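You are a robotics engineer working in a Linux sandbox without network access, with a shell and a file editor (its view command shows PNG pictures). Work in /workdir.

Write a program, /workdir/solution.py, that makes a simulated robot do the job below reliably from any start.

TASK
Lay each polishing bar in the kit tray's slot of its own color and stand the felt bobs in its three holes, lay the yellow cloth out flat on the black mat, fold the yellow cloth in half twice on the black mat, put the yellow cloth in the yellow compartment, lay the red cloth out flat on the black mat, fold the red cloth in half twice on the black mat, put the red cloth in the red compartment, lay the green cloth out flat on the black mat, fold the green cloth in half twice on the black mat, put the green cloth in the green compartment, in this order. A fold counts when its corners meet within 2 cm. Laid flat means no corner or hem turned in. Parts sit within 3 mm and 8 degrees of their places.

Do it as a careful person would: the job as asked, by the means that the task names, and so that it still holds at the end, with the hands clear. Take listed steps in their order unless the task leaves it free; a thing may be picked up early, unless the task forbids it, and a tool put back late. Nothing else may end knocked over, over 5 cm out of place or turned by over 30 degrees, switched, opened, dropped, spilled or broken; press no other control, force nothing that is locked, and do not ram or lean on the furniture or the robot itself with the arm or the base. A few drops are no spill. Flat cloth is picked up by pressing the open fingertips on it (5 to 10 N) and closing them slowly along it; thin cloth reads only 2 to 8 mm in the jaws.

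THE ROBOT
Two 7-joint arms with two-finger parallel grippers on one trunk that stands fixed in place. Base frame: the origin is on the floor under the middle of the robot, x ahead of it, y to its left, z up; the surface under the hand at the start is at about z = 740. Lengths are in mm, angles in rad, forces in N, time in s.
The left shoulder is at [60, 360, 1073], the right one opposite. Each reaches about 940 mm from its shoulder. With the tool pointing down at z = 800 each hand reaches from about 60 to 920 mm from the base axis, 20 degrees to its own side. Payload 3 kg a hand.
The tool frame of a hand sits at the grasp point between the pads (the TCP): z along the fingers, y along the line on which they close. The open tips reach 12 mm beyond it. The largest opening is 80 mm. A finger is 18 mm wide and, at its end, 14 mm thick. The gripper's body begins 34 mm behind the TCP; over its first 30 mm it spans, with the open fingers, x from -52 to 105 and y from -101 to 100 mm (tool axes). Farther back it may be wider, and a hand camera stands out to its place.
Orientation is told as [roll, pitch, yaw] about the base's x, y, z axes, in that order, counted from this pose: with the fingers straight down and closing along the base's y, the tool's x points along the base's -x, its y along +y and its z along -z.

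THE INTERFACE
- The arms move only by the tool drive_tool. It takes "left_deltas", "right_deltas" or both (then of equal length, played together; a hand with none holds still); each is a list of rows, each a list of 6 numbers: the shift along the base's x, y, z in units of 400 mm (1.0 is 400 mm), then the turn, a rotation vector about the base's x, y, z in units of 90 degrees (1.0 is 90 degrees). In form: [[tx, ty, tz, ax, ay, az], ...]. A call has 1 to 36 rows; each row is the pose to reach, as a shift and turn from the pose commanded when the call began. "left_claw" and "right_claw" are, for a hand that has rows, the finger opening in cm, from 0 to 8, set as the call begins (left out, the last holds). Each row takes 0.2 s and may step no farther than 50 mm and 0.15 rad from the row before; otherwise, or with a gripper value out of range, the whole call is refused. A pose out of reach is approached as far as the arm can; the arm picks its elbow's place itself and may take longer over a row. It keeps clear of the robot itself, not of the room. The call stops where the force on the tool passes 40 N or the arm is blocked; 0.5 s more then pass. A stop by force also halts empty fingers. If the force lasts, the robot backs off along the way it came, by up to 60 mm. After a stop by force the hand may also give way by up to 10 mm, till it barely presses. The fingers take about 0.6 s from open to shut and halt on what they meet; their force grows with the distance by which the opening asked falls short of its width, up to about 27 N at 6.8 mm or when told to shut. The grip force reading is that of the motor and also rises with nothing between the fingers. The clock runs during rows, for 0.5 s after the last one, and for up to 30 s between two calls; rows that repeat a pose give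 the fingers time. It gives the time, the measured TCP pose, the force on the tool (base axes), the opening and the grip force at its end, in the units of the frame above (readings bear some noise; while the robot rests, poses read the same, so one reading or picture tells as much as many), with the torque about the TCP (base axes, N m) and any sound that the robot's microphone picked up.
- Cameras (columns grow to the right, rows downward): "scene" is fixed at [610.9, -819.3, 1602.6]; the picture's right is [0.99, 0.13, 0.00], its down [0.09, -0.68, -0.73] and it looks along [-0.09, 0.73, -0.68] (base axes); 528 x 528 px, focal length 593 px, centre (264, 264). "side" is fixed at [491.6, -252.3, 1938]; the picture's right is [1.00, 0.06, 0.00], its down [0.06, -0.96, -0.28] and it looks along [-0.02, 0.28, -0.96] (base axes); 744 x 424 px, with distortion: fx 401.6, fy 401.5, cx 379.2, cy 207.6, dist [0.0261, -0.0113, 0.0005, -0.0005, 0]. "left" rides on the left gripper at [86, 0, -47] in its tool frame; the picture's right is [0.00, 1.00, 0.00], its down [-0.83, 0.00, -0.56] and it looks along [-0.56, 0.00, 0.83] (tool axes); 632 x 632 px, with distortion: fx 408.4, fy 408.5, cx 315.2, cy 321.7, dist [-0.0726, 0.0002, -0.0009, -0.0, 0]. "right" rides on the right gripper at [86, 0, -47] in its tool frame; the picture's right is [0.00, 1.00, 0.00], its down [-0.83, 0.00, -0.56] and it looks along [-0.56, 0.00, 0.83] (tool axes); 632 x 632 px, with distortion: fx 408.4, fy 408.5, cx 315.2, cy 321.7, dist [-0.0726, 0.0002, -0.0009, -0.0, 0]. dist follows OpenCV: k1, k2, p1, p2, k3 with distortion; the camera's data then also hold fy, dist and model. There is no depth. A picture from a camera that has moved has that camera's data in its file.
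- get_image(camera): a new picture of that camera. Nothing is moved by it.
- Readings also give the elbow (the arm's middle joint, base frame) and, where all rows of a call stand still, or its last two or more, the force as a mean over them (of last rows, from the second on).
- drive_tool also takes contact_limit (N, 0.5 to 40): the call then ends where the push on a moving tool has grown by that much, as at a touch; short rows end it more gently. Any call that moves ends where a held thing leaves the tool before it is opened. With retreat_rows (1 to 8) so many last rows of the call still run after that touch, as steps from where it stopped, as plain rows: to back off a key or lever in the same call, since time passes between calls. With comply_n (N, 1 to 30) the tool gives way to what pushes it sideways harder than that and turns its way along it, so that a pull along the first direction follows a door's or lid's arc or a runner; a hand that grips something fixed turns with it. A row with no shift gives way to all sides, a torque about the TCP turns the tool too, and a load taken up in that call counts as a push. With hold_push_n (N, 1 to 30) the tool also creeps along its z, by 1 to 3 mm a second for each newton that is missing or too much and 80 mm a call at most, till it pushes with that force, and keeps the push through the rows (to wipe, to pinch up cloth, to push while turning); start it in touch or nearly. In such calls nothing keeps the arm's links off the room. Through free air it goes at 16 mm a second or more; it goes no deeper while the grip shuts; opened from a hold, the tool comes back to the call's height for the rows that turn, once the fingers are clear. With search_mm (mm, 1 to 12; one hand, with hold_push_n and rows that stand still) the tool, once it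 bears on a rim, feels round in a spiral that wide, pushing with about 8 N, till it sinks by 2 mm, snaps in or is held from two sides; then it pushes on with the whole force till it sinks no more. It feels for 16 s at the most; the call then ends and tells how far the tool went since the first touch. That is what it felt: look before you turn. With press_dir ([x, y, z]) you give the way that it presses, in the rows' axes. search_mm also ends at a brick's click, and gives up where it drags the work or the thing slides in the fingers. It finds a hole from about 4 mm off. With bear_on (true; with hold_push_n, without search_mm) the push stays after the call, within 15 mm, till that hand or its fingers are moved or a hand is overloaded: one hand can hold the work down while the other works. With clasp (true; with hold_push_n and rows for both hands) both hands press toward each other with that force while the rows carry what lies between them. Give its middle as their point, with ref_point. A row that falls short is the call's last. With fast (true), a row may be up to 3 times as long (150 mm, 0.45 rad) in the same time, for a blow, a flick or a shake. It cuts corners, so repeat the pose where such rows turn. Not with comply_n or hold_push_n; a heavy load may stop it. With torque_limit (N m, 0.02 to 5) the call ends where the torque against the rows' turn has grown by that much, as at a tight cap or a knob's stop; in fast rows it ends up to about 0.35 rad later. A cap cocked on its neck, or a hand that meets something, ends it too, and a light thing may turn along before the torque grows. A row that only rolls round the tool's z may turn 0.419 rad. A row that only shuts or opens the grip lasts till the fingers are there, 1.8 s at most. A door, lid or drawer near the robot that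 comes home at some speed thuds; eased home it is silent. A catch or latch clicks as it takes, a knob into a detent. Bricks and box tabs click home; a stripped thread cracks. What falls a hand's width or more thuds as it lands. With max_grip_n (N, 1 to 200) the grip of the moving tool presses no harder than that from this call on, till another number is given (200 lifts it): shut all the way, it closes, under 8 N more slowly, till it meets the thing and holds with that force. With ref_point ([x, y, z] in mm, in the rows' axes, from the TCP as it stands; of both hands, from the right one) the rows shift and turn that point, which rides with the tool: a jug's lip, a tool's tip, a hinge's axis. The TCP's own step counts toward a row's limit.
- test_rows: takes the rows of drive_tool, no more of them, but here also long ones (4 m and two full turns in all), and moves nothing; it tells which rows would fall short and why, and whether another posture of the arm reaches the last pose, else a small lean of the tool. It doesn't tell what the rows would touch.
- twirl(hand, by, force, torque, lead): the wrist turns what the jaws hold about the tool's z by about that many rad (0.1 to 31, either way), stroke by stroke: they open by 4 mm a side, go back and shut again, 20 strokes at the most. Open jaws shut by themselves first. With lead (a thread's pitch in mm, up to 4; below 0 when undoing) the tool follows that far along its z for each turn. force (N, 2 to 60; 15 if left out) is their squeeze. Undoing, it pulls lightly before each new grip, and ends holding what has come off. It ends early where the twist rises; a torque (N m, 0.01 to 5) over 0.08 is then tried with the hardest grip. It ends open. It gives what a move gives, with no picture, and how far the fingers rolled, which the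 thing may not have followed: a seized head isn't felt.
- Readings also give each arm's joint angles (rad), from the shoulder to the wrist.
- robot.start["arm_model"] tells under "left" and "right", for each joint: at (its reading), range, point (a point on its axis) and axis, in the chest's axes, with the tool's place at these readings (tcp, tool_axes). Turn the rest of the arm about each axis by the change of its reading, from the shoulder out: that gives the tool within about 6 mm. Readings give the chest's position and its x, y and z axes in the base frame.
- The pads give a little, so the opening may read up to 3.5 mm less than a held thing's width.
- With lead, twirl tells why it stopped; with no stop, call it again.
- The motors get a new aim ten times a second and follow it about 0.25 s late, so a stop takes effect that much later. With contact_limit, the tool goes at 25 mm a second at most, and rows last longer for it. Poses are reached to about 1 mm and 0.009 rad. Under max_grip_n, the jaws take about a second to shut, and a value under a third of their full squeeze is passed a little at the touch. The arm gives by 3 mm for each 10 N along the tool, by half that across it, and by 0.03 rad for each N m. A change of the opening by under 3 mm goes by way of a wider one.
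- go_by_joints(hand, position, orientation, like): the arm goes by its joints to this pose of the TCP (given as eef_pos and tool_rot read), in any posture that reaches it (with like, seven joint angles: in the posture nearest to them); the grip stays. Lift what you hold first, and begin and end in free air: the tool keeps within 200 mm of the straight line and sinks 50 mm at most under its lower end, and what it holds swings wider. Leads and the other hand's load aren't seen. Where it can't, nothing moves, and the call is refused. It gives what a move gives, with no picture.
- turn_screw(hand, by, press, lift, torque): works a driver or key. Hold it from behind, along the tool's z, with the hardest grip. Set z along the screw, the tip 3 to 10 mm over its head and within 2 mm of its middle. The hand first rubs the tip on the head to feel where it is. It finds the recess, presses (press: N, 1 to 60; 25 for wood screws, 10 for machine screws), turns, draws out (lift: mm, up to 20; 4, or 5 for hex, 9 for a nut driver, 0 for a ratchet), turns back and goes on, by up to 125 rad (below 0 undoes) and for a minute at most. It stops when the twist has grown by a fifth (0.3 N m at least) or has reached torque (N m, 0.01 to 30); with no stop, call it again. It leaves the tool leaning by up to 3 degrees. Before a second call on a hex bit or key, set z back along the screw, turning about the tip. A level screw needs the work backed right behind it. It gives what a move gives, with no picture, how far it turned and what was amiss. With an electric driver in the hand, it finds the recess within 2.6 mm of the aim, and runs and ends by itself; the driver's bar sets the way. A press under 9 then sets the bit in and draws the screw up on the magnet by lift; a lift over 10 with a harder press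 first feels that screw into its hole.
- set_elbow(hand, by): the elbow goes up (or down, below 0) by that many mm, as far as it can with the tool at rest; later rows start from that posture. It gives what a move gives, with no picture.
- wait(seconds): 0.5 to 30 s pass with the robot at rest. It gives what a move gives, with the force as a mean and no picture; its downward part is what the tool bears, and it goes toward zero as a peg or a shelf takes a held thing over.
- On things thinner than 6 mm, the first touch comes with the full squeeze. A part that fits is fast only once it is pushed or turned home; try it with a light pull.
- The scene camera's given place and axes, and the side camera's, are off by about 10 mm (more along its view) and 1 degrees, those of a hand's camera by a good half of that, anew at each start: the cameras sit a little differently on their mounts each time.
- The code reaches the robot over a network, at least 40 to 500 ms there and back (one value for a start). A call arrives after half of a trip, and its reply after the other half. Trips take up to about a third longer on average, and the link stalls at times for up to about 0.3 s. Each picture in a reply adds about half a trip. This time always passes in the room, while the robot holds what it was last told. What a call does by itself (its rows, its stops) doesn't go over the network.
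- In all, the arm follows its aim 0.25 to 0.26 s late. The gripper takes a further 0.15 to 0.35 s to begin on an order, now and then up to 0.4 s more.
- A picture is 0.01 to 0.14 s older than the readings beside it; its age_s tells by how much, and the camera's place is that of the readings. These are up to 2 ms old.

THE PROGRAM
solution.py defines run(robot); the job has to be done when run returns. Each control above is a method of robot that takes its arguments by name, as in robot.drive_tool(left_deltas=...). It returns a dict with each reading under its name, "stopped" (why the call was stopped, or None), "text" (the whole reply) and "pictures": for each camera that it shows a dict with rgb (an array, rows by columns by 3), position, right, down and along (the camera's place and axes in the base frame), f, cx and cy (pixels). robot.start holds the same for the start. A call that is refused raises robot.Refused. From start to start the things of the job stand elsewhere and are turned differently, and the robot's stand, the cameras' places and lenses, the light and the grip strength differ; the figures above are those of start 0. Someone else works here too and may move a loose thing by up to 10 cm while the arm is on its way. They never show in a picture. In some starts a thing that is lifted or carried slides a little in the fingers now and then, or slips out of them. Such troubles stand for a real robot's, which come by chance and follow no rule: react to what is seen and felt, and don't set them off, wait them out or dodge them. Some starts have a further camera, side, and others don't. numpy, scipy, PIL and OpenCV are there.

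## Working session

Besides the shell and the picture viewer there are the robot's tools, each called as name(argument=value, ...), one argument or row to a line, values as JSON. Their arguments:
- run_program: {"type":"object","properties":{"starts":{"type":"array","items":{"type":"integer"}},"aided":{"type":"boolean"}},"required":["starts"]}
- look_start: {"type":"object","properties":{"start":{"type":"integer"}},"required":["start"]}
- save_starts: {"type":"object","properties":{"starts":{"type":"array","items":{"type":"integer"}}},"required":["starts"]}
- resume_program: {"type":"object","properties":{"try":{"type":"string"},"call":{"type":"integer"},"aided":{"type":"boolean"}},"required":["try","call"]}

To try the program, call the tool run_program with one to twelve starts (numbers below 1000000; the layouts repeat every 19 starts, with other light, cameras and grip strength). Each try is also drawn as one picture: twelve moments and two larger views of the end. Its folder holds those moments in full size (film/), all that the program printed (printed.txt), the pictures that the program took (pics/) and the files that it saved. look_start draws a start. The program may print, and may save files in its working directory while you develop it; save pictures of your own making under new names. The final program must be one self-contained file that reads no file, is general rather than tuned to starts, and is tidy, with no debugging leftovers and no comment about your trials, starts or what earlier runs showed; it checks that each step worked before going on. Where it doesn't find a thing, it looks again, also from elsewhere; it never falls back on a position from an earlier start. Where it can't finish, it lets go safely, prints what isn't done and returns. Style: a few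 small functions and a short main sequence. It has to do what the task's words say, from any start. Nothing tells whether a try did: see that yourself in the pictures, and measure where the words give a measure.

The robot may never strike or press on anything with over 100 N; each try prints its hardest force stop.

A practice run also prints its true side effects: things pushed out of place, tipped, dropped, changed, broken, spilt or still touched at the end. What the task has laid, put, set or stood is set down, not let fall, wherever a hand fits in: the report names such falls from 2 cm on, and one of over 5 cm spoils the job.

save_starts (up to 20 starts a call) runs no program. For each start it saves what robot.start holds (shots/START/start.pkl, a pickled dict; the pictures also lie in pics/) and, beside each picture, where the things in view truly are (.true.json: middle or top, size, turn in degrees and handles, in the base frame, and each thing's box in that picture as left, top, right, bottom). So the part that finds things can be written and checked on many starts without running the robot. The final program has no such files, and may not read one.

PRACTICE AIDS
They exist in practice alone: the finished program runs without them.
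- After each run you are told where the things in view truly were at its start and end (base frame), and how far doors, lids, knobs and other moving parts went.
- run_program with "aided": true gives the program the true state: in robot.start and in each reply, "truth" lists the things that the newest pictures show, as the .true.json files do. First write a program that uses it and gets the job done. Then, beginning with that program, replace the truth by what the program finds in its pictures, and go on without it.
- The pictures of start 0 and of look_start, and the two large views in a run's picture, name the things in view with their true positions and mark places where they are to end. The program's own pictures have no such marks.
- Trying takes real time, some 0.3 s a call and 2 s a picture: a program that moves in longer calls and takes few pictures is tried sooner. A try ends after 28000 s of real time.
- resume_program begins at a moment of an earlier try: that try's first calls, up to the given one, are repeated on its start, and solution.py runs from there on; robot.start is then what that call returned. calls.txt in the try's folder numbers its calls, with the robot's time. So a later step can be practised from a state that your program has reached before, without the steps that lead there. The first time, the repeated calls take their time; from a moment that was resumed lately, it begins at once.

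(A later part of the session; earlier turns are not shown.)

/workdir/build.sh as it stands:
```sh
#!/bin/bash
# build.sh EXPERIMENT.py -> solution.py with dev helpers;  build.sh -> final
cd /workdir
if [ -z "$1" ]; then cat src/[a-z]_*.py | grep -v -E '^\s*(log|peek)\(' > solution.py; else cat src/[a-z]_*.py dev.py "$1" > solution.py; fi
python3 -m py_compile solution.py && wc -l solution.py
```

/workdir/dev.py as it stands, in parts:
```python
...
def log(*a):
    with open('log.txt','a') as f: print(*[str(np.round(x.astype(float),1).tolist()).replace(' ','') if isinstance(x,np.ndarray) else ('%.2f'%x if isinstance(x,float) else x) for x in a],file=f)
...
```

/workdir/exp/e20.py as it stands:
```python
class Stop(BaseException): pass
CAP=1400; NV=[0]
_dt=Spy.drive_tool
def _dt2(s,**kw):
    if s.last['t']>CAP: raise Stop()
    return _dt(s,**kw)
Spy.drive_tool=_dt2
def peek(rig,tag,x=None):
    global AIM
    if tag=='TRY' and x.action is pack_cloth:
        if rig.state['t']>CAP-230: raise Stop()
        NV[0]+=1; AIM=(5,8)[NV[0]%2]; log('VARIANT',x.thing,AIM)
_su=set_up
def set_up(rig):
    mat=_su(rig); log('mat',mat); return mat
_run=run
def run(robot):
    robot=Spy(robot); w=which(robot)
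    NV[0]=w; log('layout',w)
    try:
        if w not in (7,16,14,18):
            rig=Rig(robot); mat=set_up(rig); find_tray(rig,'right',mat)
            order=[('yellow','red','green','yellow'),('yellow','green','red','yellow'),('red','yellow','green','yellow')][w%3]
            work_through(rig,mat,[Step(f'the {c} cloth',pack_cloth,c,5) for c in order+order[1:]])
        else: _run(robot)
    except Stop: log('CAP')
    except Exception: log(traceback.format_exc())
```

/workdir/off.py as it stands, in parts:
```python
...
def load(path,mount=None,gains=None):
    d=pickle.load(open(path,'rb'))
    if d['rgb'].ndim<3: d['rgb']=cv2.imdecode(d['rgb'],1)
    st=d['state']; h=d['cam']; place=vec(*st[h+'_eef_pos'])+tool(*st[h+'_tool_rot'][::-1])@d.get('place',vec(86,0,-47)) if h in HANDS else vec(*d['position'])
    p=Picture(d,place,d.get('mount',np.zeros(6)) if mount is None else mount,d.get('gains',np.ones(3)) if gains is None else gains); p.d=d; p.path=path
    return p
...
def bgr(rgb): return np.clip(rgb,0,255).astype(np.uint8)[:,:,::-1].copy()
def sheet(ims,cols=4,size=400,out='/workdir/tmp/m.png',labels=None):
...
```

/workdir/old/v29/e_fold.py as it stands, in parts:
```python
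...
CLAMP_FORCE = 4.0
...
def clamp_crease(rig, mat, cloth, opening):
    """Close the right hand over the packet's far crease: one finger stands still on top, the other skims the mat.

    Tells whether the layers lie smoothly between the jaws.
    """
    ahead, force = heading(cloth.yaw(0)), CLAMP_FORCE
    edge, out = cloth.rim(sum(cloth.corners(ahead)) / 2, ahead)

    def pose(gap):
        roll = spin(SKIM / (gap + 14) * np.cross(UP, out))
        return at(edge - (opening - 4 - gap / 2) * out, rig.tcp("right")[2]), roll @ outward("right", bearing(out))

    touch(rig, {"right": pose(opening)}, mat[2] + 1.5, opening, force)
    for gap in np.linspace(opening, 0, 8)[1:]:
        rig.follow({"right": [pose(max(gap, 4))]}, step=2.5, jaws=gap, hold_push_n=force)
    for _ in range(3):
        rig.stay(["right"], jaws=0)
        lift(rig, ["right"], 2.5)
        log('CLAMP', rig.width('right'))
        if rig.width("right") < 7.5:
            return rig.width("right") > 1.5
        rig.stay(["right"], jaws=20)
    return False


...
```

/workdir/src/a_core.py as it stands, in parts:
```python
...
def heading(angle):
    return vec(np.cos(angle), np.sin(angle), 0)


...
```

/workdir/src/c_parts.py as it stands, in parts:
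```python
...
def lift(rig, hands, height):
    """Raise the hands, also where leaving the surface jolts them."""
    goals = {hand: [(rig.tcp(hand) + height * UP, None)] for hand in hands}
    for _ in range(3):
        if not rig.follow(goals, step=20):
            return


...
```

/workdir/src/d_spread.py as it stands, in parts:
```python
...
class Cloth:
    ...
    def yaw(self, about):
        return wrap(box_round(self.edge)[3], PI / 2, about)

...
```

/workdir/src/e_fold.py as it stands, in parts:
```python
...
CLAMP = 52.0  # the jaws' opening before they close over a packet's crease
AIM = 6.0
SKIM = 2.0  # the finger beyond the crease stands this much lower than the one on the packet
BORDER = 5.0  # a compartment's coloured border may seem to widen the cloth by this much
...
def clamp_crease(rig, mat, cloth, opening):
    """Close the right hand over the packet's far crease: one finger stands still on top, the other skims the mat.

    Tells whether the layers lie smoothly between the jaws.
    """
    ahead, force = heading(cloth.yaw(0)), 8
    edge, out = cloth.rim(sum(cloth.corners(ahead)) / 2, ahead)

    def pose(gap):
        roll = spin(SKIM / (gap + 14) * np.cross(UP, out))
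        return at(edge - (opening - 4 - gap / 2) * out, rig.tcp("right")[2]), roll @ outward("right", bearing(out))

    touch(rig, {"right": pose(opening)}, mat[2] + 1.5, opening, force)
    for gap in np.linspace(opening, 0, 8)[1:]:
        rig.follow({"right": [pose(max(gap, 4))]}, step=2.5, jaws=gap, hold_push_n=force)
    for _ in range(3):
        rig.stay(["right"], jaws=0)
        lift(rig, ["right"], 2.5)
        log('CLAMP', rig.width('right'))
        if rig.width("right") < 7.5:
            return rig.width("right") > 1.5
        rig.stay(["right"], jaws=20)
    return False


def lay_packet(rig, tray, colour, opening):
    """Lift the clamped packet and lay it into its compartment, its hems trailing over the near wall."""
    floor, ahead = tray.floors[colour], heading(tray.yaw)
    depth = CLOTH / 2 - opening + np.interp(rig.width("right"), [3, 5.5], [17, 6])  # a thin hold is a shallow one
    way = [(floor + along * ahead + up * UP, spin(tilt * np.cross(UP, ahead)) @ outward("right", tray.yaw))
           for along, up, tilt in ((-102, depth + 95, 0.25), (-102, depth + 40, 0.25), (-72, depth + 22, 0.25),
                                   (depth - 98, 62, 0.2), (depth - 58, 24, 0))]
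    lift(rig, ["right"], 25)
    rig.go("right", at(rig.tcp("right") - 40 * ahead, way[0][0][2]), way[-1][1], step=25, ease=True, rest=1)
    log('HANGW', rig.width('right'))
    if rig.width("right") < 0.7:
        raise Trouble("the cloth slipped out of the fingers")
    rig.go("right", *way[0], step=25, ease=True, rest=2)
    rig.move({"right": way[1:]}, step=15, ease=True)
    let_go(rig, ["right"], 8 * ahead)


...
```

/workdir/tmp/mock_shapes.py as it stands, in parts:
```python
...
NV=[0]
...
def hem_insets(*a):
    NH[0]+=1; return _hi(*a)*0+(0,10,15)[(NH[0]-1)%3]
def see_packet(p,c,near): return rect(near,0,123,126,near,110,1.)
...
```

```bash
cd /workdir && python3 tmp/s2.py 030 0 2 4 5 6 9 11; grep -n "stopped in" runs/030_start9/log.txt | cut -c1-130 | head -40
```

```text
0 
  t39 V yellow,8 L207 L229 L276 T24:.53 O25:.35 !the cloth does not lie flat
  t183 V yellow,5 L287 T33:.46 O34:.87 A35:.90 d36:1[13,15,13,12]Q[241,242,243,245]s4 FLAT!
       F37:.51Q[122,247,122,247]s6 B38:0 B39:16 U41:0.00 F42:.26 P125x125b0 G7 CL44:6.70 H6.20 ST45:[-3.6,2.5,0.0] P139x120b0 G5 DONE yellow True
  t466 V red,8 L305 T54:.45 O55:.58 A56:.52 !the cloth does not lie flat
  t620 V red,5 L291 T64:.51 O65:.85 A66:.91 d67:1[9,24,12,10]Q[247,246,245,246]s6 !a corner is turned in
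  t793 V red,8 L280 T75:.48 O76:.80 A77:.86 d78:1[10,12,12,12]Q[239,241,243,248]s9 A79:.87 d80:1[10,11,12,13]Q[244,245,242,246]s6 FLAT!
       F81:.52Q[124,246,121,252]s4 B82:0 B83:13 U85:0.00 F86:.28 P137x133b8 !the second fold is not neat
  t1093 V red,5 L213 L235 L245 L290 T112:.58 O113:.77 A114:.89 d115:1[12,12,16,14]Q[243,243,245,245]s4 FLAT!
       F116:.53Q[124,248,124,250]s5 B117:0
2 
  t40 V red,8 L228 L211 L301 T24:.49 O25:.86 A26:.91 d27:1[12,13,10,14]Q[244,244,247,247]s4 FLAT!
       F28:.52Q[122,246,125,248]s4 B29:0 B30:15 U32:0.00 F33:.27 P131x130b0 G0 CL35:6.80 H2.30 ST36:[-14.4,10.7,0.0] P134x133b8 G12 DONE red True
  t374 V yellow,5 L272 T45:.50 O46:.76 A47:.85 d48:.99[18,12,10,11]Q[242,239,243,242]s5 A49:.87 d50:.99[19,10,11,15]Q[242,241,242,241]s6 !the cloth does not lie flat
  t585 V yellow,8 L299 T58:.54 O59:.78 A60:.85 d61:1[12,12,10,14]Q[246,240,239,246]s7 FLAT!
       F62:.51Q[123,246,120,246]s5 B63:0 B64:17 U66:0.00 F67:.26 P127x125b0 G10 CL69:5.40 H5.30 ST70:[-0.8,9.3,0.0] P136x123b1 G7 DONE yellow True ST72:[-14.7,9.5,0.0] P134x133b8 G12
  t879 V green,5 L277 T81:.51 O82:.72 A83:.87 d84:1[11,10,10,11]Q[242,244,247,243]s5 FLAT!
       F85:.52Q[120,262,124,245]s17 !the first fold is not neat
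  t1092 V green,8 L291 T93:.38 L284 T100:.46 O101:.82 A102:.90 d103:1[10,12,10,12]Q[246,245,242,245]s3 FLAT!
       F104:.51Q[121,247,122,247]s5 B105:0 B106:17 U108:0.00 F109:.26 P127x127b2 G6
4 
  t38 V yellow,8 L220 L202 L187 L191 T27:.43 !(left hand): the held thing left the tool;
  t205 V yellow,5 L273 T35:.47 O36:.70 A37:.79 d38:1[19,12,16,10]Q[244,239,243,241]s8 A39:.82 d40:1[12,14,16,12]Q[244,241,244,244]s6 FLAT!
       F41:.51Q[121,243,121,249]s4 B42:0 B43:15 U45:0.00 F46:.27 P129x128b1 G9 CL48:7.30 H2.70 ST49:[-8.3,-4.7,0.0] P142x133b3 G19 !the corners are 19 mm apart
  t551 V yellow,8 L276 T63:.57 O64:.78 A65:.86 d66:1[21,16,12,13]Q[240,242,243,244]s8 !a corner is turned in
  t742 V yellow,5 L289 T74:.33 L286 T81:.48 O82:.75 A83:.89 d84:1[14,11,10,15]Q[244,240,243,244]s6 FLAT!
       F85:.50Q[121,242,119,251]s4 B86:0 B87:15 U89:0.00 F90:.29 P141x135b8 !the second fold is not neat
  t1063 V yellow,8 L295 T98:.51 O99:.79 A100:.83 d101:.99[11,11,11,14]Q[243,240,238,240]s5 FLAT!
       F102:.51Q[122,246,122,247]s4 B103:0 B104:18 U106:0.05 F107:.27 P132x128b2 G15 CL109:6.90 H3.80 ST110:[-19.3,3.7,0.0] P150x132b10 !the cloth does not lie neatly in its compa
5 
  t40 V red,5 L287 T18:.64 O19:.87 A20:.91 d21:1[10,12,10,13]Q[246,245,246,245]s4 FLAT!
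       F22:.52Q[121,248,125,250]s5 B23:0 B24:12 B25:19 U27:0.00 F28:.27 P137x128b1 G14 CL30:11.40 CL30:3.20 H2.60 ST31:[0.1,4.4,0.0] P135x127b1 G16 DONE red True
  t344 V yellow,8 L265 T40:.56 O41:.77 A42:.90 d43:1[12,10,10,13]Q[242,244,242,241]s4 FLAT!
       F44:.50Q[120,245,121,245]s5 B45:0 B46:15 U48:0.00 F49:.27 P139x127b1 G28 !the corners are 28 mm apart
  t599 V yellow,5 L307 T58:.50 O59:.72 A60:.89 d61:.99[20,9,9,12]Q[241,239,244,239]s3 !a corner is turned in
  t769 V yellow,8 L287 T69:.50 O70:.78 A71:.87 d72:1[16,9,10,29]Q[241,242,241,243]s11 !a corner is turned in
  t930 V yellow,5 L265 T80:.56 O81:.68 A82:.65 A83:.61 !the cloth does not lie flat
  t1119 V yellow,8 !(left hand): the force on the tool passed 
6 
  t43 V yellow,8 L313 T18:.55 O19:.77 A20:.87 d21:.99[15,9,9,13]Q[241,240,246,241]s9 A22:.89 d23:1[18,11,10,12]Q[241,244,246,242]s6 !the cloth does not lie flat
  t291 V yellow,5 L249 L256 L292 T37:.50 O38:.81 A39:.86 d40:1[15,10,12,13]Q[242,244,242,237]s5 FLAT!
       F41:.51Q[122,245,122,248]s5 B42:0 B43:15 U45:0.00 F46:.26 P127x124b1 G6 CL48:7.60 CL48:4.60 H3.90 ST49:[2.1,-4.9,0.0] P125x124b0 G6 DONE yellow True
  t661 V red,8 L278 T64:.48 O65:.76 A66:.89 d67:1[14,14,10,12]Q[240,243,249,247]s5 FLAT!
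       F68:.52Q[123,247,123,251]s5 B69:0 B70:16 U72:0.01 F73:.28 P134x132b9 !the second fold is not neat
  t971 V red,5 L286 T81:.63 O82:.79 A83:.82 d84:.97[12,12,11,13]Q[244,222,244,243]s9 A85:.86 d86:1[10,10,11,12]Q[243,243,247,244]s4 FLAT!
       F87:.53Q[125,249,124,249]s4 B88:0 B89:15 U91:0.00 F92:.27 P128x127b0 G9 CL94:9.90 CL94:2.80 H2.80 ST95:[7.7,3.9,0.0] P138x134b3 G16 DONE red True ST97:[2.0,-4.5,0.0] P124x124b0 G6
9 
  t45 V yellow,5 L259 T18:.42 O19:.80 A20:.85 d21:1[22,13,13,13]Q[242,244,242,240]s8 !a corner is turned in
  t242 V yellow,8 L264 T29:.48 O30:.74 A31:.79 d32:.99[8,9,13,30]Q[242,245,240,236]s10 !a corner is turned in
  t442 V yellow,5 L275 T40:.48 O41:.72 A42:.83 d43:.98[11,13,18,9]Q[239,238,242,243]s6 A44:.88 d45:.99[13,12,17,12]Q[240,243,245,240]s7 FLAT!
       F46:.51Q[126,243,122,248]s11 B47:0 B48:14 U50:0.00 F51:.26 P128x127b2 G10 CL53:5.50 H5.50 ST54:[-2.6,0.1,0.0] P127x121b0 G12 DONE yellow True
  t901 V red,8 L297 T63:.51 O64:.76 A65:.87 d66:1[36,12,9,13]Q[247,245,244,241]s13 !a corner is turned in
  t1093 V red,5 L294 T74:.53 O75:.80 A76:.90 d77:1[12,10,12,27]Q[244,247,245,245]s11 !a corner is turned in
11 
  t40 V red,5 L302 T18:.44 O19:.79 A20:.90 d21:.99[17,17,10,13]Q[219,243,252,246]s21 A22:.91 d23:1[25,15,10,13]Q[242,249,245,242]s9 !a corner is turned in
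  t270 V red,8 L293 T31:.55 O32:.85 A33:.83 d34:1[10,14,12,15]Q[249,246,240,243]s7 FLAT!
       F35:.54Q[128,261,124,252]s23 !the first fold is not neat
  t479 V red,5 L281 T43:.51 O44:.35 !the cloth does not lie flat
  t588 V red,8 L274 T55:.49 O56:.39 !the cloth does not lie flat
  t714 V red,5 L278 T64:.52 O65:.67 !the hands do not get to the cloth
88:t158 open_up/lay/pull_taut n15 l[638.6,237.8,1017.7] F[0,-2,-1] w2.5 g4 stopped in row 10 (left hand): the force on the tool ch
106:t195 lay_anew/lay/pull_taut n12 l[373.4,236.5,1002.9] F[0,-2,0] w2.3 g9 stopped in row 8 (left hand): the force on the tool ch
186:t335 open_up/pinch n1 l[473.7,185.0,756.7] F[0,1,2] w0.1 g0 T[-3,-1] stopped in row 1 (left hand): the force on the tool passe
194:t345 open_up/pinch/touch n3 l[474.2,185.2,757.2] F[0,0,1] w54.3 g0 stopped in row 3 (left hand): the force on the tool passed 
200:t359 open_up/lay/pull_taut n15 l[638.9,229.5,1017.5] F[0,-3,-1] w2.0 g39 stopped in row 6 (left hand): the force on the tool c
218:t396 lay_anew/lay/pull_taut n12 l[373.2,236.3,1002.6] F[0,-2,-1] w1.7 g16 stopped in row 9 (left hand): the force on the tool 
255:t456 pick_cloth/pinch/touch/press n3 l[350.5,203.3,756.7] F[0,-1,1] w47.9 g0 T[1,-7] stopped in row 3 (left hand): the force o
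256:t458 pick_cloth/pinch/touch/press n3 l[350.6,203.1,757.4] F[-1,0,0] w47.9 g0 T[1,-1] stopped in row 3 (left hand): the force o
257:t460 pick_cloth/pinch/touch/press n3 l[350.2,202.9,756.7] F[1,-1,4] w48.0 g0 T[2,-14] stopped in row 3 (left hand): the force 
258:t461 pick_cloth/pinch n1 l[349.8,203.0,757.1] F[-1,1,0] w28.3 g0 T[-3,-3] stopped in row 1 (left hand): the force on the tool 
259:t463 pick_cloth/pinch/press n3 l[349.8,202.8,756.8] F[0,0,4] w0.2 g31 T[-2,-8] stopped in row 3 (left hand): the force on the 
260:t464 pick_cloth/pinch/press n3 l[349.6,202.9,757.4] F[-2,1,1] w0.2 g31 T[5,-8] stopped in row 3 (left hand): the force on the 
261:t466 pick_cloth/pinch/press n3 l[349.5,202.7,757.2] F[0,0,0] w0.2 g31 T[0,-9] stopped in row 3 (left hand): the force on the t
268:t474 pick_cloth/pinch/touch n3 l[350.3,202.9,756.8] F[0,0,1] w54.4 g0 stopped in row 3 (left hand): the force on the tool pass
269:t476 pick_cloth/pinch/touch/press n3 l[350.3,202.9,757.9] F[0,-1,1] w54.4 g0 T[0,2] stopped in row 3 (left hand): the force on
270:t477 pick_cloth/pinch/touch/press n3 l[350.8,203.1,757.0] F[0,1,1] w54.4 g0 T[1,-3] stopped in row 3 (left hand): the force on
271:t479 pick_cloth/pinch/touch/press n3 l[350.6,202.9,756.6] F[0,1,1] w54.4 g0 T[-1,-8] stopped in row 3 (left hand): the force o
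272:t480 pick_cloth/pinch n1 l[350.7,201.8,756.5] F[2,-1,6] w14.3 g0 T[-2,-1] stopped in row 1 (left hand): the force on the tool 
273:t482 pick_cloth/pinch/press n3 l[350.4,202.3,757.5] F[1,0,1] w0.0 g32 T[2,1] stopped in row 3 (left hand): the force on the to
274:t484 pick_cloth/pinch/press n3 l[350.2,202.2,757.8] F[0,1,2] w0.0 g32 T[3,3] stopped in row 3 (left hand): the force on the to
276:t486 pick_cloth/pinch n1 l[350.6,202.1,757.4] F[0,-1,1] w0.0 g33 T[2,-1] stopped in row 1 (left hand): the force on the tool p
277:t488 pick_cloth/pinch/press n3 l[350.5,201.8,757.7] F[0,-1,2] w0.0 g32 T[6,2] stopped in row 3 (left hand): the force on the t
278:t489 pick_cloth/pinch/press n3 l[350.0,201.5,757.1] F[-1,1,1] w0.0 g33 T[0,-8] stopped in row 3 (left hand): the force on the 
279:t491 pick_cloth/pinch/press n3 l[349.7,201.5,757.4] F[-1,0,1] w0.0 g32 T[6,-4] stopped in row 3 (left hand): the force on the 
280:t492 pick_cloth/pinch n1 l[349.6,201.5,756.5] F[-2,1,8] w0.0 g32 T[-2,6] stopped in row 1 (left hand): the force on the tool p
281:t494 pick_cloth/pinch/press n3 l[349.3,201.5,757.5] F[0,1,1] w0.0 g32 T[3,2] stopped in row 3 (left hand): the force on the to
282:t495 pick_cloth/pinch/press n3 l[349.3,201.1,756.7] F[-3,0,11] w0.0 g32 T[1,-2] stopped in row 3 (left hand): the force on the
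283:t497 pick_cloth/pinch/press n3 l[348.7,201.4,757.5] F[-2,0,1] w0.0 g33 T[2,-13] stopped in row 3 (left hand): the force on the
289:t505 pick_cloth/pinch/touch n3 l[350.7,203.4,757.8] F[0,0,2] w60.1 g0 stopped in row 3 (left hand): the force on the tool pass
290:t506 pick_cloth/pinch/touch/press n3 l[350.4,203.1,757.4] F[-2,0,0] w60.1 g0 T[-3,-9] stopped in row 3 (left hand): the force 
291:t508 pick_cloth/pinch/touch/press n3 l[350.7,202.9,757.6] F[0,0,1] w60.1 g0 T[-2,-5] stopped in row 3 (left hand): the force o
292:t510 pick_cloth/pinch/touch/press n3 l[350.7,202.9,757.3] F[-2,0,1] w60.1 g0 T[0,-7] stopped in row 3 (left hand): the force o
293:t513 pick_cloth/pinch n1 l[351.4,203.3,756.7] F[-4,3,14] w2.4 g10 T[-4,11] stopped in row 1 (left hand): the force on the tool
294:t514 pick_cloth/pinch/press n3 l[350.9,203.3,757.6] F[0,0,1] w2.5 g11 T[2,-1] stopped in row 3 (left hand): the force on the t
295:t516 pick_cloth/pinch/press n3 l[350.9,203.3,757.6] F[-1,0,0] w2.5 g10 T[0,-2] stopped in row 3 (left hand): the force on the 
296:t517 pick_cloth/pinch/press n3 l[350.6,203.3,757.3] F[-2,1,1] w2.5 g10 T[0,-9] stopped in row 3 (left hand): the force on the 
342:t599 open_up/lay/pull_taut n16 l[638.4,252.1,1017.2] F[-1,-2,1] w2.0 g14 stopped in row 16 (left hand): the force on the tool 
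395:t699 lay_anew/lay/pull_taut n13 l[374.1,230.8,1003.1] F[1,-2,-1] w2.5 g14 stopped in row 8 (left hand): the force on the tool 
430:t763 fold_once/lay/pull_taut n6 l[324.9,137.7,915.1] F[1,-1,0] w1.9 g17 stopped in row 6 (left hand): the force on the tool ch
462:t806 fold_again/pinch n1 l[515.3,171.1,757.5] F[0,0,2] w0.0 g32 T[-1,3] r[433.9,84.1,756.8] F[1,0,3] w11.0 g0 T[-4,1] stopped 
```

```bash
cd /workdir && cat > tmp/st.py <<'E'
import glob,re,sys
R=[]
for f in sorted(glob.glob(f'runs/{sys.argv[1]}_start*/log.txt')):
    T=open(f).read(); s=re.search(r'(\d+)_start(\d+)',f)
    for blk in T.split('\nVARIANT ')[1:]:
        L=blk.split('\n'); h=[i for i,l in enumerate(L) if l.startswith('HANGW')]
        if not h: continue
        cl=[l.split()[1][:-1] for l in L if l.startswith('CLAMP')]; M=L[h[0]:]
        st=[l.split() for l in M if l.startswith('STOWED')]
        if not st: continue
        pk=[l.split() for l in M if l.startswith('   PACKET')]; g=[float(l.split()[1]) for l in M if l.startswith('GAP')]; g0=[float(l.split()[1]) for l in L if l.startswith('GAP')][0]
        w=[re.search(r' w([\d.]+)',l)[1] for l in L if re.match(r't\d+ put_away/lay_packet(/lift)? ',l)]
        ok=any(l.startswith('DONE') for l in M)
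        R.append((float(M[0].split()[1]),'%s:%s %s'%(s[1][1:],s[2],L[0][0]),'CL'+','.join(cl),'w'+','.join(w),[int(x) for x in eval(st[0][6])[:2]],'P%dx%db%d'%(float(pk[0][2]),float(pk[0][3]),max(map(float,pk[0][4:]))) if pk else '','G%d>%s'%(g0,int(g[0]) if g else ''),'ok' if ok else 'FAIL'))
for r in sorted(R): print(*r[1:])
E
python3 tmp/st.py '0[23][90]' | grep -v '^20'
```

```text
30:2 r CL6.8 w2.3,2.3,2.3,2.3 [-14, 10] P134x133b8 G0>12 ok
30:1 r CL2.5 w2.5,2.5,2.5,2.5 [-12, 7] P137x134b0 G10>13 ok
30:8 r CL3.1 w2.5,2.5,2.5,2.5 [-15, 0] P128x124b0 G11>14 ok
29:54 y CL2.6 w2.6,2.6,2.6,2.6 [0, 4] P140x129b5 G11>16 ok
29:61 y CL2.6 w2.6,2.6,2.6,2.6 [-2, 0] P135x134b11 G7> FAIL
30:5 r CL11.4,3.2 w2.6,2.6,2.6,2.6 [0, 4] P135x127b1 G14>16 ok
29:51 r CL2.7 w2.7,2.7,2.7,2.7 [-2, -6] P133x122b1 G11>32 FAIL
30:3 y CL2.7 w2.7,2.7,2.7,2.7 [1, -4] P124x122b0 G15>20 FAIL
30:4 y CL7.3 w2.7,2.7,2.7,2.8 [-8, -4] P142x133b3 G9>19 FAIL
29:62 g CL6.5 w2.8,2.8,2.8,2.8 [-13, -1] P143x131b18 G9> FAIL
30:3 y CL2.8 w2.8,2.8,2.8,2.8 [-2, 1] P127x125b0 G11>22 FAIL
30:6 r CL9.9,2.8 w2.8,2.8,2.8,2.8 [7, 3] P138x134b3 G9>16 ok
29:55 g CL7.6,2.9 w2.9,2.9,2.9,3.0 [5, 6] P139x137b11 G10> FAIL
29:59 y CL3.5 w3.0,3.0,3.0,3.0 [-4, 7] P139x137b7 G13>18 FAIL
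29:66 g CL3.0 w3.0,3.0,3.1,3.2 [-1, -1] P135x125b8 G8>14 ok
29:50 r CL3.1 w3.1,3.1,3.1,3.1 [-7, 0] P135x122b3 G14>26 FAIL
29:55 y CL3.4 w3.1,3.1,3.1,3.1 [7, -5] P141x134b0 G8>17 FAIL
30:17 y CL3.5 w3.1,3.1,3.1,3.1 [0, 5] P136x130b21 G11> FAIL
29:53 r CL3.7 w3.2,3.2,3.2,3.2 [1, 5] P137x132b18 G14> FAIL
29:56 g CL3.1 w3.2,3.2,3.2,3.2 [1, 6] P133x125b3 G9>15 ok
29:61 y CL3.3 w3.2,3.2,3.2,3.2 [2, 0] P133x131b16 G8> FAIL
29:55 y CL3.3 w3.3,3.3,3.3,3.2 [-5, -5] P135x121b7 G16>25 FAIL
29:59 r CL3.3 w3.3,3.3,3.3,3.3 [3, -5] P133x121b0 G15>12 ok
29:62 r CL3.1 w3.3,3.3,3.3,3.3 [2, -8] P129x124b1 G5>9 ok
29:68 r CL3.3 w3.3,3.3,2.9,3.0 [-2, -4] P135x125b2 G15>20 FAIL
30:13 y CL10.5,3.3 w3.3,3.3,3.3,3.4 [0, 2] P131x123b1 G13>14 ok
29:61 y CL4.8 w3.4,3.4,3.5,3.7 [-2, -9] P135x129b6 G7>19 FAIL
30:8 r CL3.6 w3.4,3.4,3.4,3.4 [0, -7] P137x130b17 G3> FAIL
29:61 y CL3.3 w3.6,3.6,3.6,3.6 [-3, -5] P140x124b25 G10> FAIL
29:56 r CL6.5 w3.7,3.7,3.6,3.6 [-13, 0] P130x127b0 G8>7 ok
30:13 y CL3.8 w3.8,3.8,3.8,3.8 [-5, -8] P137x134b1 G13>27 FAIL
30:4 y CL6.9 w3.8,3.8,3.8,3.8 [-19, 3] P150x132b10 G15> FAIL
30:6 y CL7.6,4.6 w3.9,3.9,3.9,4.2 [2, -4] P125x124b0 G6>6 ok
30:13 g CL7.4 w4.7,4.7,4.7,4.7 [-2, -1] P125x118b0 G12>8 ok
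29:62 g CL4.9 w4.8,4.8,4.8,4.8 [4, 0] P125x120b0 G9>5 ok
30:17 y CL4.8 w4.9,4.9,4.9,4.9 [3, -7] P135x135b9 G17>17 ok
29:54 g CL5.3 w5.2,5.2,5.2,5.2 [4, -1] P123x117b0 G4>5 ok
30:2 y CL5.4 w5.4,5.3,5.3,5.3 [0, 9] P136x123b1 G10>7 ok
29:51 r CL7.8,5.6 w5.5,5.5,5.5,5.5 [-4, -1] P124x120b1 G7>5 ok
30:9 y CL5.5 w5.5,5.5,5.5,5.5 [-2, 0] P127x121b0 G10>12 ok
30:1 y CL5.7 w5.6,5.6,5.6,5.7 [2, 0] P128x120b0 G10>8 ok
30:8 y CL7.6,5.8 w5.8,5.8,5.8,5.8 [-2, 4] P138x119b1 G10> FAIL
29:54 r CL5.9 w5.9,5.9,5.8,5.9 [-1, -3] P122x120b1 G6>6 ok
29:66 y CL8.5,6.0 w5.9,5.9,5.9,5.9 [1, 0] P127x123b0 G8>7 ok
29:51 g CL7.7,6.1 w6.1,6.0,6.0,6.0 [-2, -1] P123x121b0 G7>6 ok
29:51 y CL7.8,6.1 w6.0,6.0,6.0,6.0 [-1, 3] P126x119b0 G4>0 ok
29:52 y CL6.2 w6.1,6.1,6.2,6.4 [-1, 6] P137x123b0 G6>8 ok
29:62 y CL8.2,6.5 w6.1,6.1,6.1,6.1 [-1, 1] P126x118b1 G15>13 ok
29:55 y CL6.3 w6.2,6.2,6.2,6.2 [-1, 0] P126x121b1 G14>13 ok
30:0 y CL6.7 w6.2,6.2,6.2,6.2 [-3, 2] P139x120b0 G7>5 ok
29:56 y CL6.3 w6.3,6.3,6.5,6.5 [0, 1] P125x121b0 G11>7 ok
29:56 y CL8.4,6.7 w6.3,6.3,6.3,6.5 [0, -2] P127x121b2 G13>18 FAIL
29:66 r CL7.7,6.5 w6.3,6.3,6.2,6.3 [-3, 2] P127x119b0 G10>12 ok
30:13 r CL6.4 w6.3,6.3,6.3,6.3 [-3, 0] P129x118b1 G4>0 ok
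30:17 r CL8.8,6.4 w6.3,6.3,6.1,6.2 [-3, 0] P124x119b0 G9>6 ok
29:59 g CL8.4,6.5 w6.4,6.4,6.4,6.2 [0, -3] P124x121b1 G14>11 ok
29:50 y CL7.6,6.5 w6.5,6.5,6.5,6.5 [-1, -2] P125x121b0 G14>12 ok
29:59 y CL7.2 w6.5,6.5,6.4,6.7 [-1, 0] P126x122b0 G10>10 ok
29:52 r CL7.6,6.9 w6.6,6.6,6.6,6.6 [-3, -1] P124x117b1 G5>5 ok
29:68 g CL6.6 w6.6,6.6,6.6,6.6 [-4, 0] P124x118b0 G13>13 ok
30:1 g CL7.0 w6.6,6.6,6.6,6.6 [-6, -6] P132x117b4 G14>11 ok
29:53 y CL7.2 w6.8,6.8,6.7,6.9 [-1, -2] P127x121b0 G12>12 ok
29:68 r CL7.0 w6.8,6.8,6.7,6.8 [-3, 2] P126x120b0 G8>5 ok
29:68 y CL6.9 w6.8,6.8,6.7,6.6 [-2, 0] P131x121b0 G10>12 ok
29:55 r CL7.0 w6.9,6.9,6.8,6.8 [-3, -1] P123x118b0 G12>12 ok
29:52 g CL7.1 w7.1,7.1,7.0,6.8 [0, 1] P124x118b0 G13>8 ok
```

```bash
cd /workdir && cat > tmp/st2.py <<'E'
import glob,re,sys,numpy as np
R=[]
for f in sorted(glob.glob(f'runs/{sys.argv[1]}_start*/log.txt')):
    T=open(f).read(); s=re.search(r'(\d+)_start(\d+)',f)
    for blk in T.split('\nVARIANT ')[1:]:
        L=blk.split('\n'); h=[i for i,l in enumerate(L) if l.startswith('HANGW')]
        if not h or '6.50' in L[0]: continue
        cl=[l.split()[1][:-1] for l in L if l.startswith('CLAMP')]
        C=[l for l in L if re.match(r't\d+ put_away/clamp_crease(/touch/press)? ',l) and ' T[' in l][:8]
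        z=[eval(re.search(r' r(\[\S+)',l)[1])[2] for l in C]; t=[eval(re.search(r' T(\[\S+)',l)[1])[0] for l in C]; F=[eval(re.search(r' F(\[\S+)',l)[1]) for l in C]
        R.append((float(L[h[0]].split()[1]),'%s:%s%s'%(s[1][1:],s[2],L[0][0]),','.join(cl),'z%.1f'%(z[0]-750),','.join('%d'%round(10*(x-z[0])) for x in z[1:]),'T',','.join(map(str,t)),'Fx',','.join(str(x[0]) for x in F),'Fz',','.join(str(x[2]) for x in F)))
for r in sorted(R): print(*r)
E
python3 tmp/st2.py '0[23][90]' | grep -v ' 20:'
```

```text
2.3 30:2r 6.8 z6.6 1,-1,2,2,2,4,4 T -1,-8,-17,-9,-3,3,9,7 Fx -1,1,3,3,3,-1,3,6 Fz 8,7,9,7,6,9,6,9
2.5 30:1r 2.5 z6.9 5,4,3,4,6,13,9 T -20,-13,-8,-19,-3,7,3,10 Fx -1,2,2,3,3,2,2,5 Fz 8,6,6,8,6,7,1,6
2.5 30:8r 3.1 z6.7 0,0,0,1,7,2,4 T -25,-13,-9,-6,9,0,4,0 Fx -1,0,3,2,2,0,1,3 Fz 9,7,7,8,8,1,6,6
2.6 29:61y 2.6 z6.7 -2,0,0,1,7,4,4 T -8,-20,-12,-11,-1,1,4,10 Fx -3,0,1,1,6,1,4,3 Fz 9,9,9,8,7,1,10,8
2.6 30:5r 11.4,3.2 z6.4 2,5,4,3,3,8,10 T 4,-11,-18,-7,7,2,2,14 Fx -4,0,-1,3,0,3,4,6 Fz 10,6,10,7,10,7,7,9
2.7 30:3y 2.7 z6.6 1,2,1,2,1,13,3 T -7,-14,-9,-10,2,9,-7,-3 Fx -1,1,1,2,4,4,1,2 Fz 9,8,6,7,6,8,1,5
2.7 30:4y 7.3 z6.6 2,0,-1,3,4,5,5 T -9,-9,-15,-9,-5,-8,6,10 Fx -1,2,2,3,2,0,5,6 Fz 9,6,9,9,7,9,8,6
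2.8 29:62g 6.5 z6.7 1,-1,2,2,3,2,3 T -12,-13,-11,-14,8,-4,9,13 Fx -1,2,2,3,2,3,3,6 Fz 10,8,6,10,10,6,8,8
2.8 30:3y 2.8 z6.7 -1,0,0,2,5,7,5 T -1,-11,-6,-8,2,7,16,11 Fx -1,1,1,2,3,5,5,4 Fz 9,7,6,7,7,7,9,7
2.8 30:6r 9.9,2.8 z6.4 1,3,3,4,4,7,10 T -19,-16,-13,-9,-1,1,6,8 Fx -2,2,2,2,4,3,3,4 Fz 8,7,6,8,7,9,7,8
2.9 29:55g 7.6,2.9 z6.5 1,3,2,1,5,7,10 T -15,-17,8,-2,-8,-6,8,3 Fx 0,3,0,1,2,0,4,4 Fz 8,8,10,10,8,8,8,7
3.0 29:66g 3.0 z6.7 -2,-2,0,0,3,4,5 T -16,-19,-9,-7,-1,1,8,3 Fx 0,3,1,4,4,4,5,5 Fz 9,8,8,8,8,8,8,8
3.1 29:50r 3.1 z6.6 2,2,2,11,5,6,5 T -26,-13,-12,1,0,1,5,4 Fx -2,3,2,3,1,3,4,5 Fz 9,7,7,9,1,8,6,8
3.1 29:55y 3.4 z6.5 3,0,3,2,1,10,5 T -3,-16,-8,-12,0,1,2,4 Fx -3,2,3,4,3,4,0,3 Fz 11,5,7,8,8,8,2,8
3.1 30:17y 3.5 z7.0 0,2,1,2,1,9,5 T -23,-19,-15,-14,-6,-3,-3,7 Fx 0,0,3,3,3,2,1,2 Fz 7,7,6,7,7,7,2,7
3.2 29:56g 3.1 z6.7 -2,-1,1,2,1,3,3 T -25,-14,-10,-11,-2,-1,1,0 Fx 0,1,3,3,5,3,4,3 Fz 8,8,8,7,7,9,8,7
3.3 29:68r 3.3 z6.7 -2,2,1,2,1,3,3 T 9,-10,-6,0,-2,-13,4,1 Fx -4,2,3,2,3,0,6,5 Fz 10,6,7,7,8,11,8,8
3.3 30:13y 10.5,3.3 z6.6 1,-1,1,4,4,6,9 T -9,-11,-10,6,2,0,9,13 Fx -4,2,2,1,3,3,6,6 Fz 10,6,8,7,7,8,8,8
3.4 30:8r 3.6 z6.7 -1,0,-1,0,-1,8,5 T -7,-19,-8,-5,-6,6,2,0 Fx -1,2,2,1,3,-1,0,3 Fz 10,9,8,9,9,11,2,4
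3.6 29:61y 3.3 z6.6 -1,-1,0,-1,4,3,4 T -7,-13,-16,-4,-2,4,-1,1 Fx -2,0,2,4,3,3,2,5 Fz 9,8,9,7,8,8,9,8
3.8 30:13y 3.8 z7.0 1,2,3,2,7,5,5 T -20,-14,-17,-13,-5,2,-2,-1 Fx 0,1,3,3,3,0,1,2 Fz 8,7,8,8,8,1,3,6
3.8 30:4y 6.9 z6.8 -1,-3,0,-3,1,4,1 T -15,-2,-9,-5,-2,5,1,6 Fx -2,3,1,3,3,2,4,3 Fz 9,8,7,6,6,8,7,7
3.9 30:6y 7.6,4.6 z6.5 0,1,2,1,4,10,10 T -10,-8,-7,-7,-9,11,-3,2 Fx 0,2,3,3,2,3,3,3 Fz 9,6,7,8,9,8,8,8
4.7 30:13g 7.4 z6.7 -2,0,-1,3,2,2,5 T 1,-9,-9,-5,-2,-2,6,17 Fx -4,3,2,1,3,3,3,4 Fz 8,7,7,7,7,6,8,9
4.8 29:62g 4.9 z6.5 2,1,1,1,1,3,4 T -16,-14,4,-9,5,-1,2,12 Fx 0,1,-1,2,3,3,2,5 Fz 9,8,9,8,8,8,8,8
4.9 30:17y 4.8 z6.7 -1,0,0,0,-1,10,5 T -9,-16,-9,2,-5,0,-6,3 Fx 0,1,3,-1,2,2,-1,3 Fz 7,7,7,9,9,8,2,7
5.2 29:54g 5.3 z6.5 1,2,1,1,3,4,3 T -16,-17,-14,23,-4,-4,6,15 Fx -1,1,1,1,1,2,5,4 Fz 9,8,8,6,6,8,9,7
5.3 30:2y 5.4 z6.6 2,1,1,-2,2,4,5 T -19,-11,-19,-6,-3,-13,-7,8 Fx -1,2,-1,3,1,0,-1,4 Fz 10,7,9,7,7,6,8,8
5.5 29:51r 7.8,5.6 z6.6 1,0,1,1,4,5,6 T -4,-15,-15,-10,1,-3,5,17 Fx -1,1,2,4,0,2,4,7 Fz 8,10,9,9,10,9,9,7
5.5 30:9y 5.5 z6.6 1,0,3,1,2,5,4 T -13,-13,-10,-6,-7,-4,-2,9 Fx -1,1,3,3,2,3,5,6 Fz 8,6,6,8,8,7,5,8
5.6 30:1y 5.7 z6.6 1,-1,1,1,3,3,3 T -9,-16,-16,-11,-2,-6,-6,11 Fx -2,2,3,2,0,4,4,8 Fz 9,8,8,10,10,7,9,8
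5.8 30:8y 7.6,5.8 z6.6 1,1,0,3,1,3,5 T -19,-16,-11,-5,-4,1,4,15 Fx -1,1,3,2,2,2,2,5 Fz 9,7,8,9,7,7,8,7
5.9 29:54r 5.9 z6.7 -1,0,-1,-1,0,6,4 T -29,-15,-17,-4,-11,-7,-2,3 Fx -2,2,1,2,1,2,0,1 Fz 8,8,8,10,8,9,0,7
5.9 29:66y 8.5,6.0 z6.6 2,0,3,2,2,3,4 T -9,-18,-19,-7,-5,-4,7,12 Fx -4,0,1,1,2,2,2,5 Fz 9,7,10,8,8,8,10,7
6.0 29:51y 7.8,6.1 z6.5 2,3,2,2,4,4,6 T -11,-11,-7,-10,8,-5,3,12 Fx -4,2,2,3,1,3,4,2 Fz 10,6,7,9,9,8,8,10
6.1 29:52y 6.2 z6.9 -1,-1,-4,-4,-1,0,1 T -2,-8,-13,-8,-6,4,10,15 Fx -2,1,2,3,3,1,3,4 Fz 9,6,8,8,10,9,10,7
6.1 29:62y 8.2,6.5 z6.7 0,-2,0,2,2,1,4 T -6,-10,-7,-11,-7,2,0,16 Fx -2,1,2,2,4,2,4,6 Fz 9,7,6,9,10,11,7,8
6.2 30:0y 6.7 z6.7 -1,-1,-1,0,0,3,4 T -11,-16,-15,-8,-1,-4,5,14 Fx 0,2,3,3,0,3,4,4 Fz 8,7,8,6,8,7,9,7
6.3 29:56y 6.3 z6.5 -1,0,0,1,3,4,6 T 4,-13,-5,-7,-2,0,-1,7 Fx -3,3,4,2,3,3,2,0 Fz 9,6,7,11,9,8,7,10
6.3 29:66r 7.7,6.5 z6.4 3,3,2,2,5,3,5 T -18,-15,-14,-10,-2,-6,6,17 Fx -2,3,0,0,1,2,2,4 Fz 10,9,8,8,7,8,8,10
6.3 30:13r 6.4 z6.6 -1,-1,2,2,3,4,4 T -15,-10,-11,-4,-5,1,0,9 Fx -2,2,2,2,3,3,4,5 Fz 8,6,8,6,8,7,8,6
6.3 30:17r 8.8,6.4 z6.6 1,-1,-2,1,3,3,4 T -23,-16,-11,-5,-6,-2,4,12 Fx -1,2,4,2,4,1,1,2 Fz 7,8,8,7,8,9,8,7
6.4 29:59g 8.4,6.5 z6.8 -2,-2,-3,-2,1,1,3 T -8,-12,-14,-7,-2,-1,5,17 Fx -2,1,4,4,2,2,4,6 Fz 10,5,9,8,9,8,8,7
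6.5 29:50y 7.6,6.5 z6.4 1,1,2,3,4,5,5 T -3,-9,-12,-15,-7,6,0,20 Fx -3,2,4,3,3,-1,2,7 Fz 9,8,9,9,9,10,8,7
6.5 29:59y 7.2 z6.6 0,0,-1,2,2,3,6 T 4,-15,-12,-7,-8,10,3,13 Fx -4,2,2,2,2,2,5,7 Fz 10,6,8,8,8,10,8,8
6.6 30:1g 7.0 z6.6 1,3,2,3,2,6,5 T -4,-15,3,-9,3,-3,2,3 Fx -4,2,2,3,-3,2,0,3 Fz 9,7,8,7,9,8,3,6
6.8 29:53y 7.2 z6.6 0,1,0,3,2,4,6 T -13,-17,-10,-9,3,-2,16,15 Fx -3,1,2,3,0,2,0,6 Fz 11,8,8,8,8,7,9,8
6.9 29:55r 7.0 z6.5 1,1,2,4,3,5,5 T -1,-11,-15,0,0,1,5,11 Fx -4,2,4,3,3,2,2,5 Fz 9,6,8,8,6,8,8,9
7.1 29:52g 7.1 z6.5 3,3,2,-1,3,5,6 T -13,-27,-12,-3,-7,3,0,2 Fx -3,1,2,1,2,-2,-1,1 Fz 8,9,8,8,9,11,2,5
```

```bash
cd /workdir && python3 - <<'E'
p='src/e_fold.py'; s=open(p).read()
s=s.replace("AIM = 6.0\n","AIM, CLAMP_FORCE = 6.0, 8.0\n").replace("heading(cloth.yaw(0)), 8","heading(cloth.yaw(0)), CLAMP_FORCE")
s=s.replace('''    floor, ahead = tray.floors[colour], heading(tray.yaw)
''','''    lift(rig, ["right"], 25)
    floor, ahead = tray.floors[colour], heading(tray.yaw)
''').replace('''(depth - 58, 24, 0))]
    lift(rig, ["right"], 25)
''','''(depth - 58, 24, 0))]
''')
open(p,'w').write(s)
p='exp/e20.py'; s=open(p).read()
s=s.replace("global AIM","global AIM,CLAMP_FORCE,SKIM").replace("AIM=(5,8)[NV[0]%2]; log('VARIANT',x.thing,AIM)","AIM=(1.5,3.5)[NV[0]//2%2]; SKIM,CLAMP_FORCE=((2.0,11),(1.75,15))[NV[0]%2]; log('VARIANT',x.thing,AIM,CLAMP_FORCE)")
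open(p,'w').write(s)
E
sed -i 's/(0,10,15)\[(NH\[0\]-1)%3\]/(0,10,15,0,0,10,0,10)[(NH[0]-1)%8]/' tmp/mock_shapes.py
./build.sh exp/e20.py && ./py tmp/mock.py 2>&1| tail -5; grep -c Traceback /tmp/mock/log.txt; grep -n -B8 -A3 "do not get" runs/030_start11/log.txt | cut -c1-190; grep -n -A14 "VARIANT" runs/030_start5/log.txt | tail -15 | cut -c1-190
```

```text
1477 solution.py
the yellow cloth: the upper layer does not give way
the yellow cloth: done
the green cloth: done
the red cloth: done
the yellow cloth: done
0
501-t824 open_up/let_go n5 l[406.6,223.4,856.6] F[0,1,0] w40.0 g0 r[405.7,17.5,856.3] F[-1,-1,0] w40.0 g0 
502-t826 view_mat/park n7 l[426.4,429.5,1060.2] F[1,1,0] w40.0 g0 
503-t828 view_mat/travel n7 r[480.4,79.0,1056.4] F[0,1,-1] w79.6 g0 
504-  pic 65 right view_mat
505-CLOTH 0.672 [472.4,112.0,744.6] 235.64 218.34 1.40
506-t830 lay_anew/pinch/touch/travel n6 r[528.1,92.9,823.9] F[0,1,-1] w47.8 g0 
507-t833 lay_anew/pinch/touch/travel n8 l[565.9,200.8,825.8] F[0,0,0] w48.2 g0 
508-t834 lay_anew/pinch/touch n3 l[565.3,201.2,816.8] F[0,0,0] w48.2 g0 r[528.8,92.7,819.1] F[-1,0,0] w47.8 g0  left hand out of reach, approached as far as the arm can: row 1 (row 1: the ar
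509:TROUBLE pack_cloth red the hands do not get to the cloth
510-t835 recover/free_hands/lift n1 l[565.3,201.3,816.9] F[1,0,0] w48.2 g0 r[528.9,92.8,834.8] F[0,0,1] w47.8 g0  left hand out of reach, approached as far as the arm can: row 1 (row 1: the 
511-t836 recover/free_hands n1 l[565.1,201.1,817.0] F[-1,0,0] w50.1 g0 
512-t837 recover/free_hands/park n9 l[565.1,201.1,817.0] F[-1,-1,0] w50.1 g0  left hand out of reach, approached as far as the arm can: row 1 (row 1: the arm would meet the other arm; short 
703:VARIANT yellow 8
704-t1124 pick_cloth/find_cloth/survey/travel n13 l[544.3,331.6,1046.6] F[1,-1,0] w50.3 g0 
705-  pic 84 left pick_cloth/find_cloth/survey
706-t1128 pick_cloth/pinch/touch/travel n9 l[655.3,40.3,825.5] F[0,0,0] w48.1 g0 
707-t1129 pick_cloth/pinch/touch n3 l[651.3,42.2,776.3] F[-1,0,2] w48.1 g0 stopped in row 3 (left hand): the force on the tool passed its limit at 40 N (the readings are from 
708-TROUBLE pack_cloth yellow stopped in row 3 (left hand): the force on the tool passed its limit at 40 N (the readings are from after the stop); the commanded pose is now the mea
709-t1130 recover/free_hands/lift n1 l[650.5,42.5,790.5] F[0,0,0] w48.1 g0 r[429.5,-429.8,1075.8] F[0,1,0] w49.9 g0 
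710-t1132 recover/free_hands n1 l[650.4,42.7,790.4] F[0,0,0] w50.4 g0 
711-t1135 recover/free_hands/park n14 l[431.2,425.6,1060.5] F[0,-1,0] w50.4 g0 
712-t1136 recover/free_hands n1 r[429.5,-429.9,1075.8] F[0,0,0] w49.9 g0 
713-t1137 recover/free_hands/park n1 r[430.9,-429.4,1060.4] F[0,0,-1] w49.9 g0 
714-t1138 recover/free_hands/lift n1 l[429.9,427.3,1074.6] F[0,0,0] w50.4 g0 r[431.6,-430.6,1074.1] F[0,0,0] w49.9 g0 
715-t1139 recover/free_hands n1 l[430.0,427.2,1074.8] F[0,1,0] w50.4 g0 
716-t1140 recover/free_hands/park n1 l[428.7,429.9,1060.8] F[-1,0,1] w50.4 g0 
717-t1140 recover/free_hands n1 r[431.5,-430.6,1074.2] F[0,0,0] w49.9 g0 
```

```bash
cd /workdir && sed -n '508,530p' runs/030_start11/log.txt | cut -c1-330; cat > tmp/v1.py <<'E'
from off import *
sheet([bgr(load(p).rgb) for p in ('runs/030_start11/s065.pkl','runs/030_start5/s083.pkl','runs/030_start5/s084.pkl')],3,420)
E
./py tmp/v1.py
```

```text
t834 lay_anew/pinch/touch n3 l[565.3,201.2,816.8] F[0,0,0] w48.2 g0 r[528.8,92.7,819.1] F[-1,0,0] w47.8 g0  left hand out of reach, approached as far as the arm can: row 1 (row 1: the arm would meet the other arm; short by 21.0 mm and 0.0 rad) right hand out of reach, approached as far as the arm can: row 1 (row 1: the arm would
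TROUBLE pack_cloth red the hands do not get to the cloth
t835 recover/free_hands/lift n1 l[565.3,201.3,816.9] F[1,0,0] w48.2 g0 r[528.9,92.8,834.8] F[0,0,1] w47.8 g0  left hand out of reach, approached as far as the arm can: row 1 (row 1: the arm would meet the other arm; short by 15.0 mm and 0.0 rad)
t836 recover/free_hands n1 l[565.1,201.1,817.0] F[-1,0,0] w50.1 g0 
t837 recover/free_hands/park n9 l[565.1,201.1,817.0] F[-1,-1,0] w50.1 g0  left hand out of reach, approached as far as the arm can: row 1 (row 1: the arm would meet the other arm; short by 44.0 mm and 0.0 rad)
t841 recover/free_hands n1 r[529.1,92.9,835.2] F[-1,0,0] w49.9 g0 
t844 recover/free_hands/park n14 r[429.2,-431.9,1060.1] F[0,0,2] w49.9 g0 
t845 recover/free_hands/lift n1 l[430.1,429.0,1074.7] F[0,0,-1] w50.1 g0 r[429.5,-430.3,1075.1] F[-1,0,0] w49.9 g0 
t846 recover/free_hands n1 l[429.9,429.0,1074.5] F[0,-1,0] w50.1 g0 
t847 recover/free_hands/park n1 l[430.3,430.1,1060.2] F[0,0,0] w50.1 g0 
t847 recover/free_hands n1 r[429.3,-430.5,1074.9] F[1,0,0] w49.9 g0 
t848 recover/free_hands/park n1 r[429.3,-431.0,1060.4] F[0,0,0] w49.9 g0 
```

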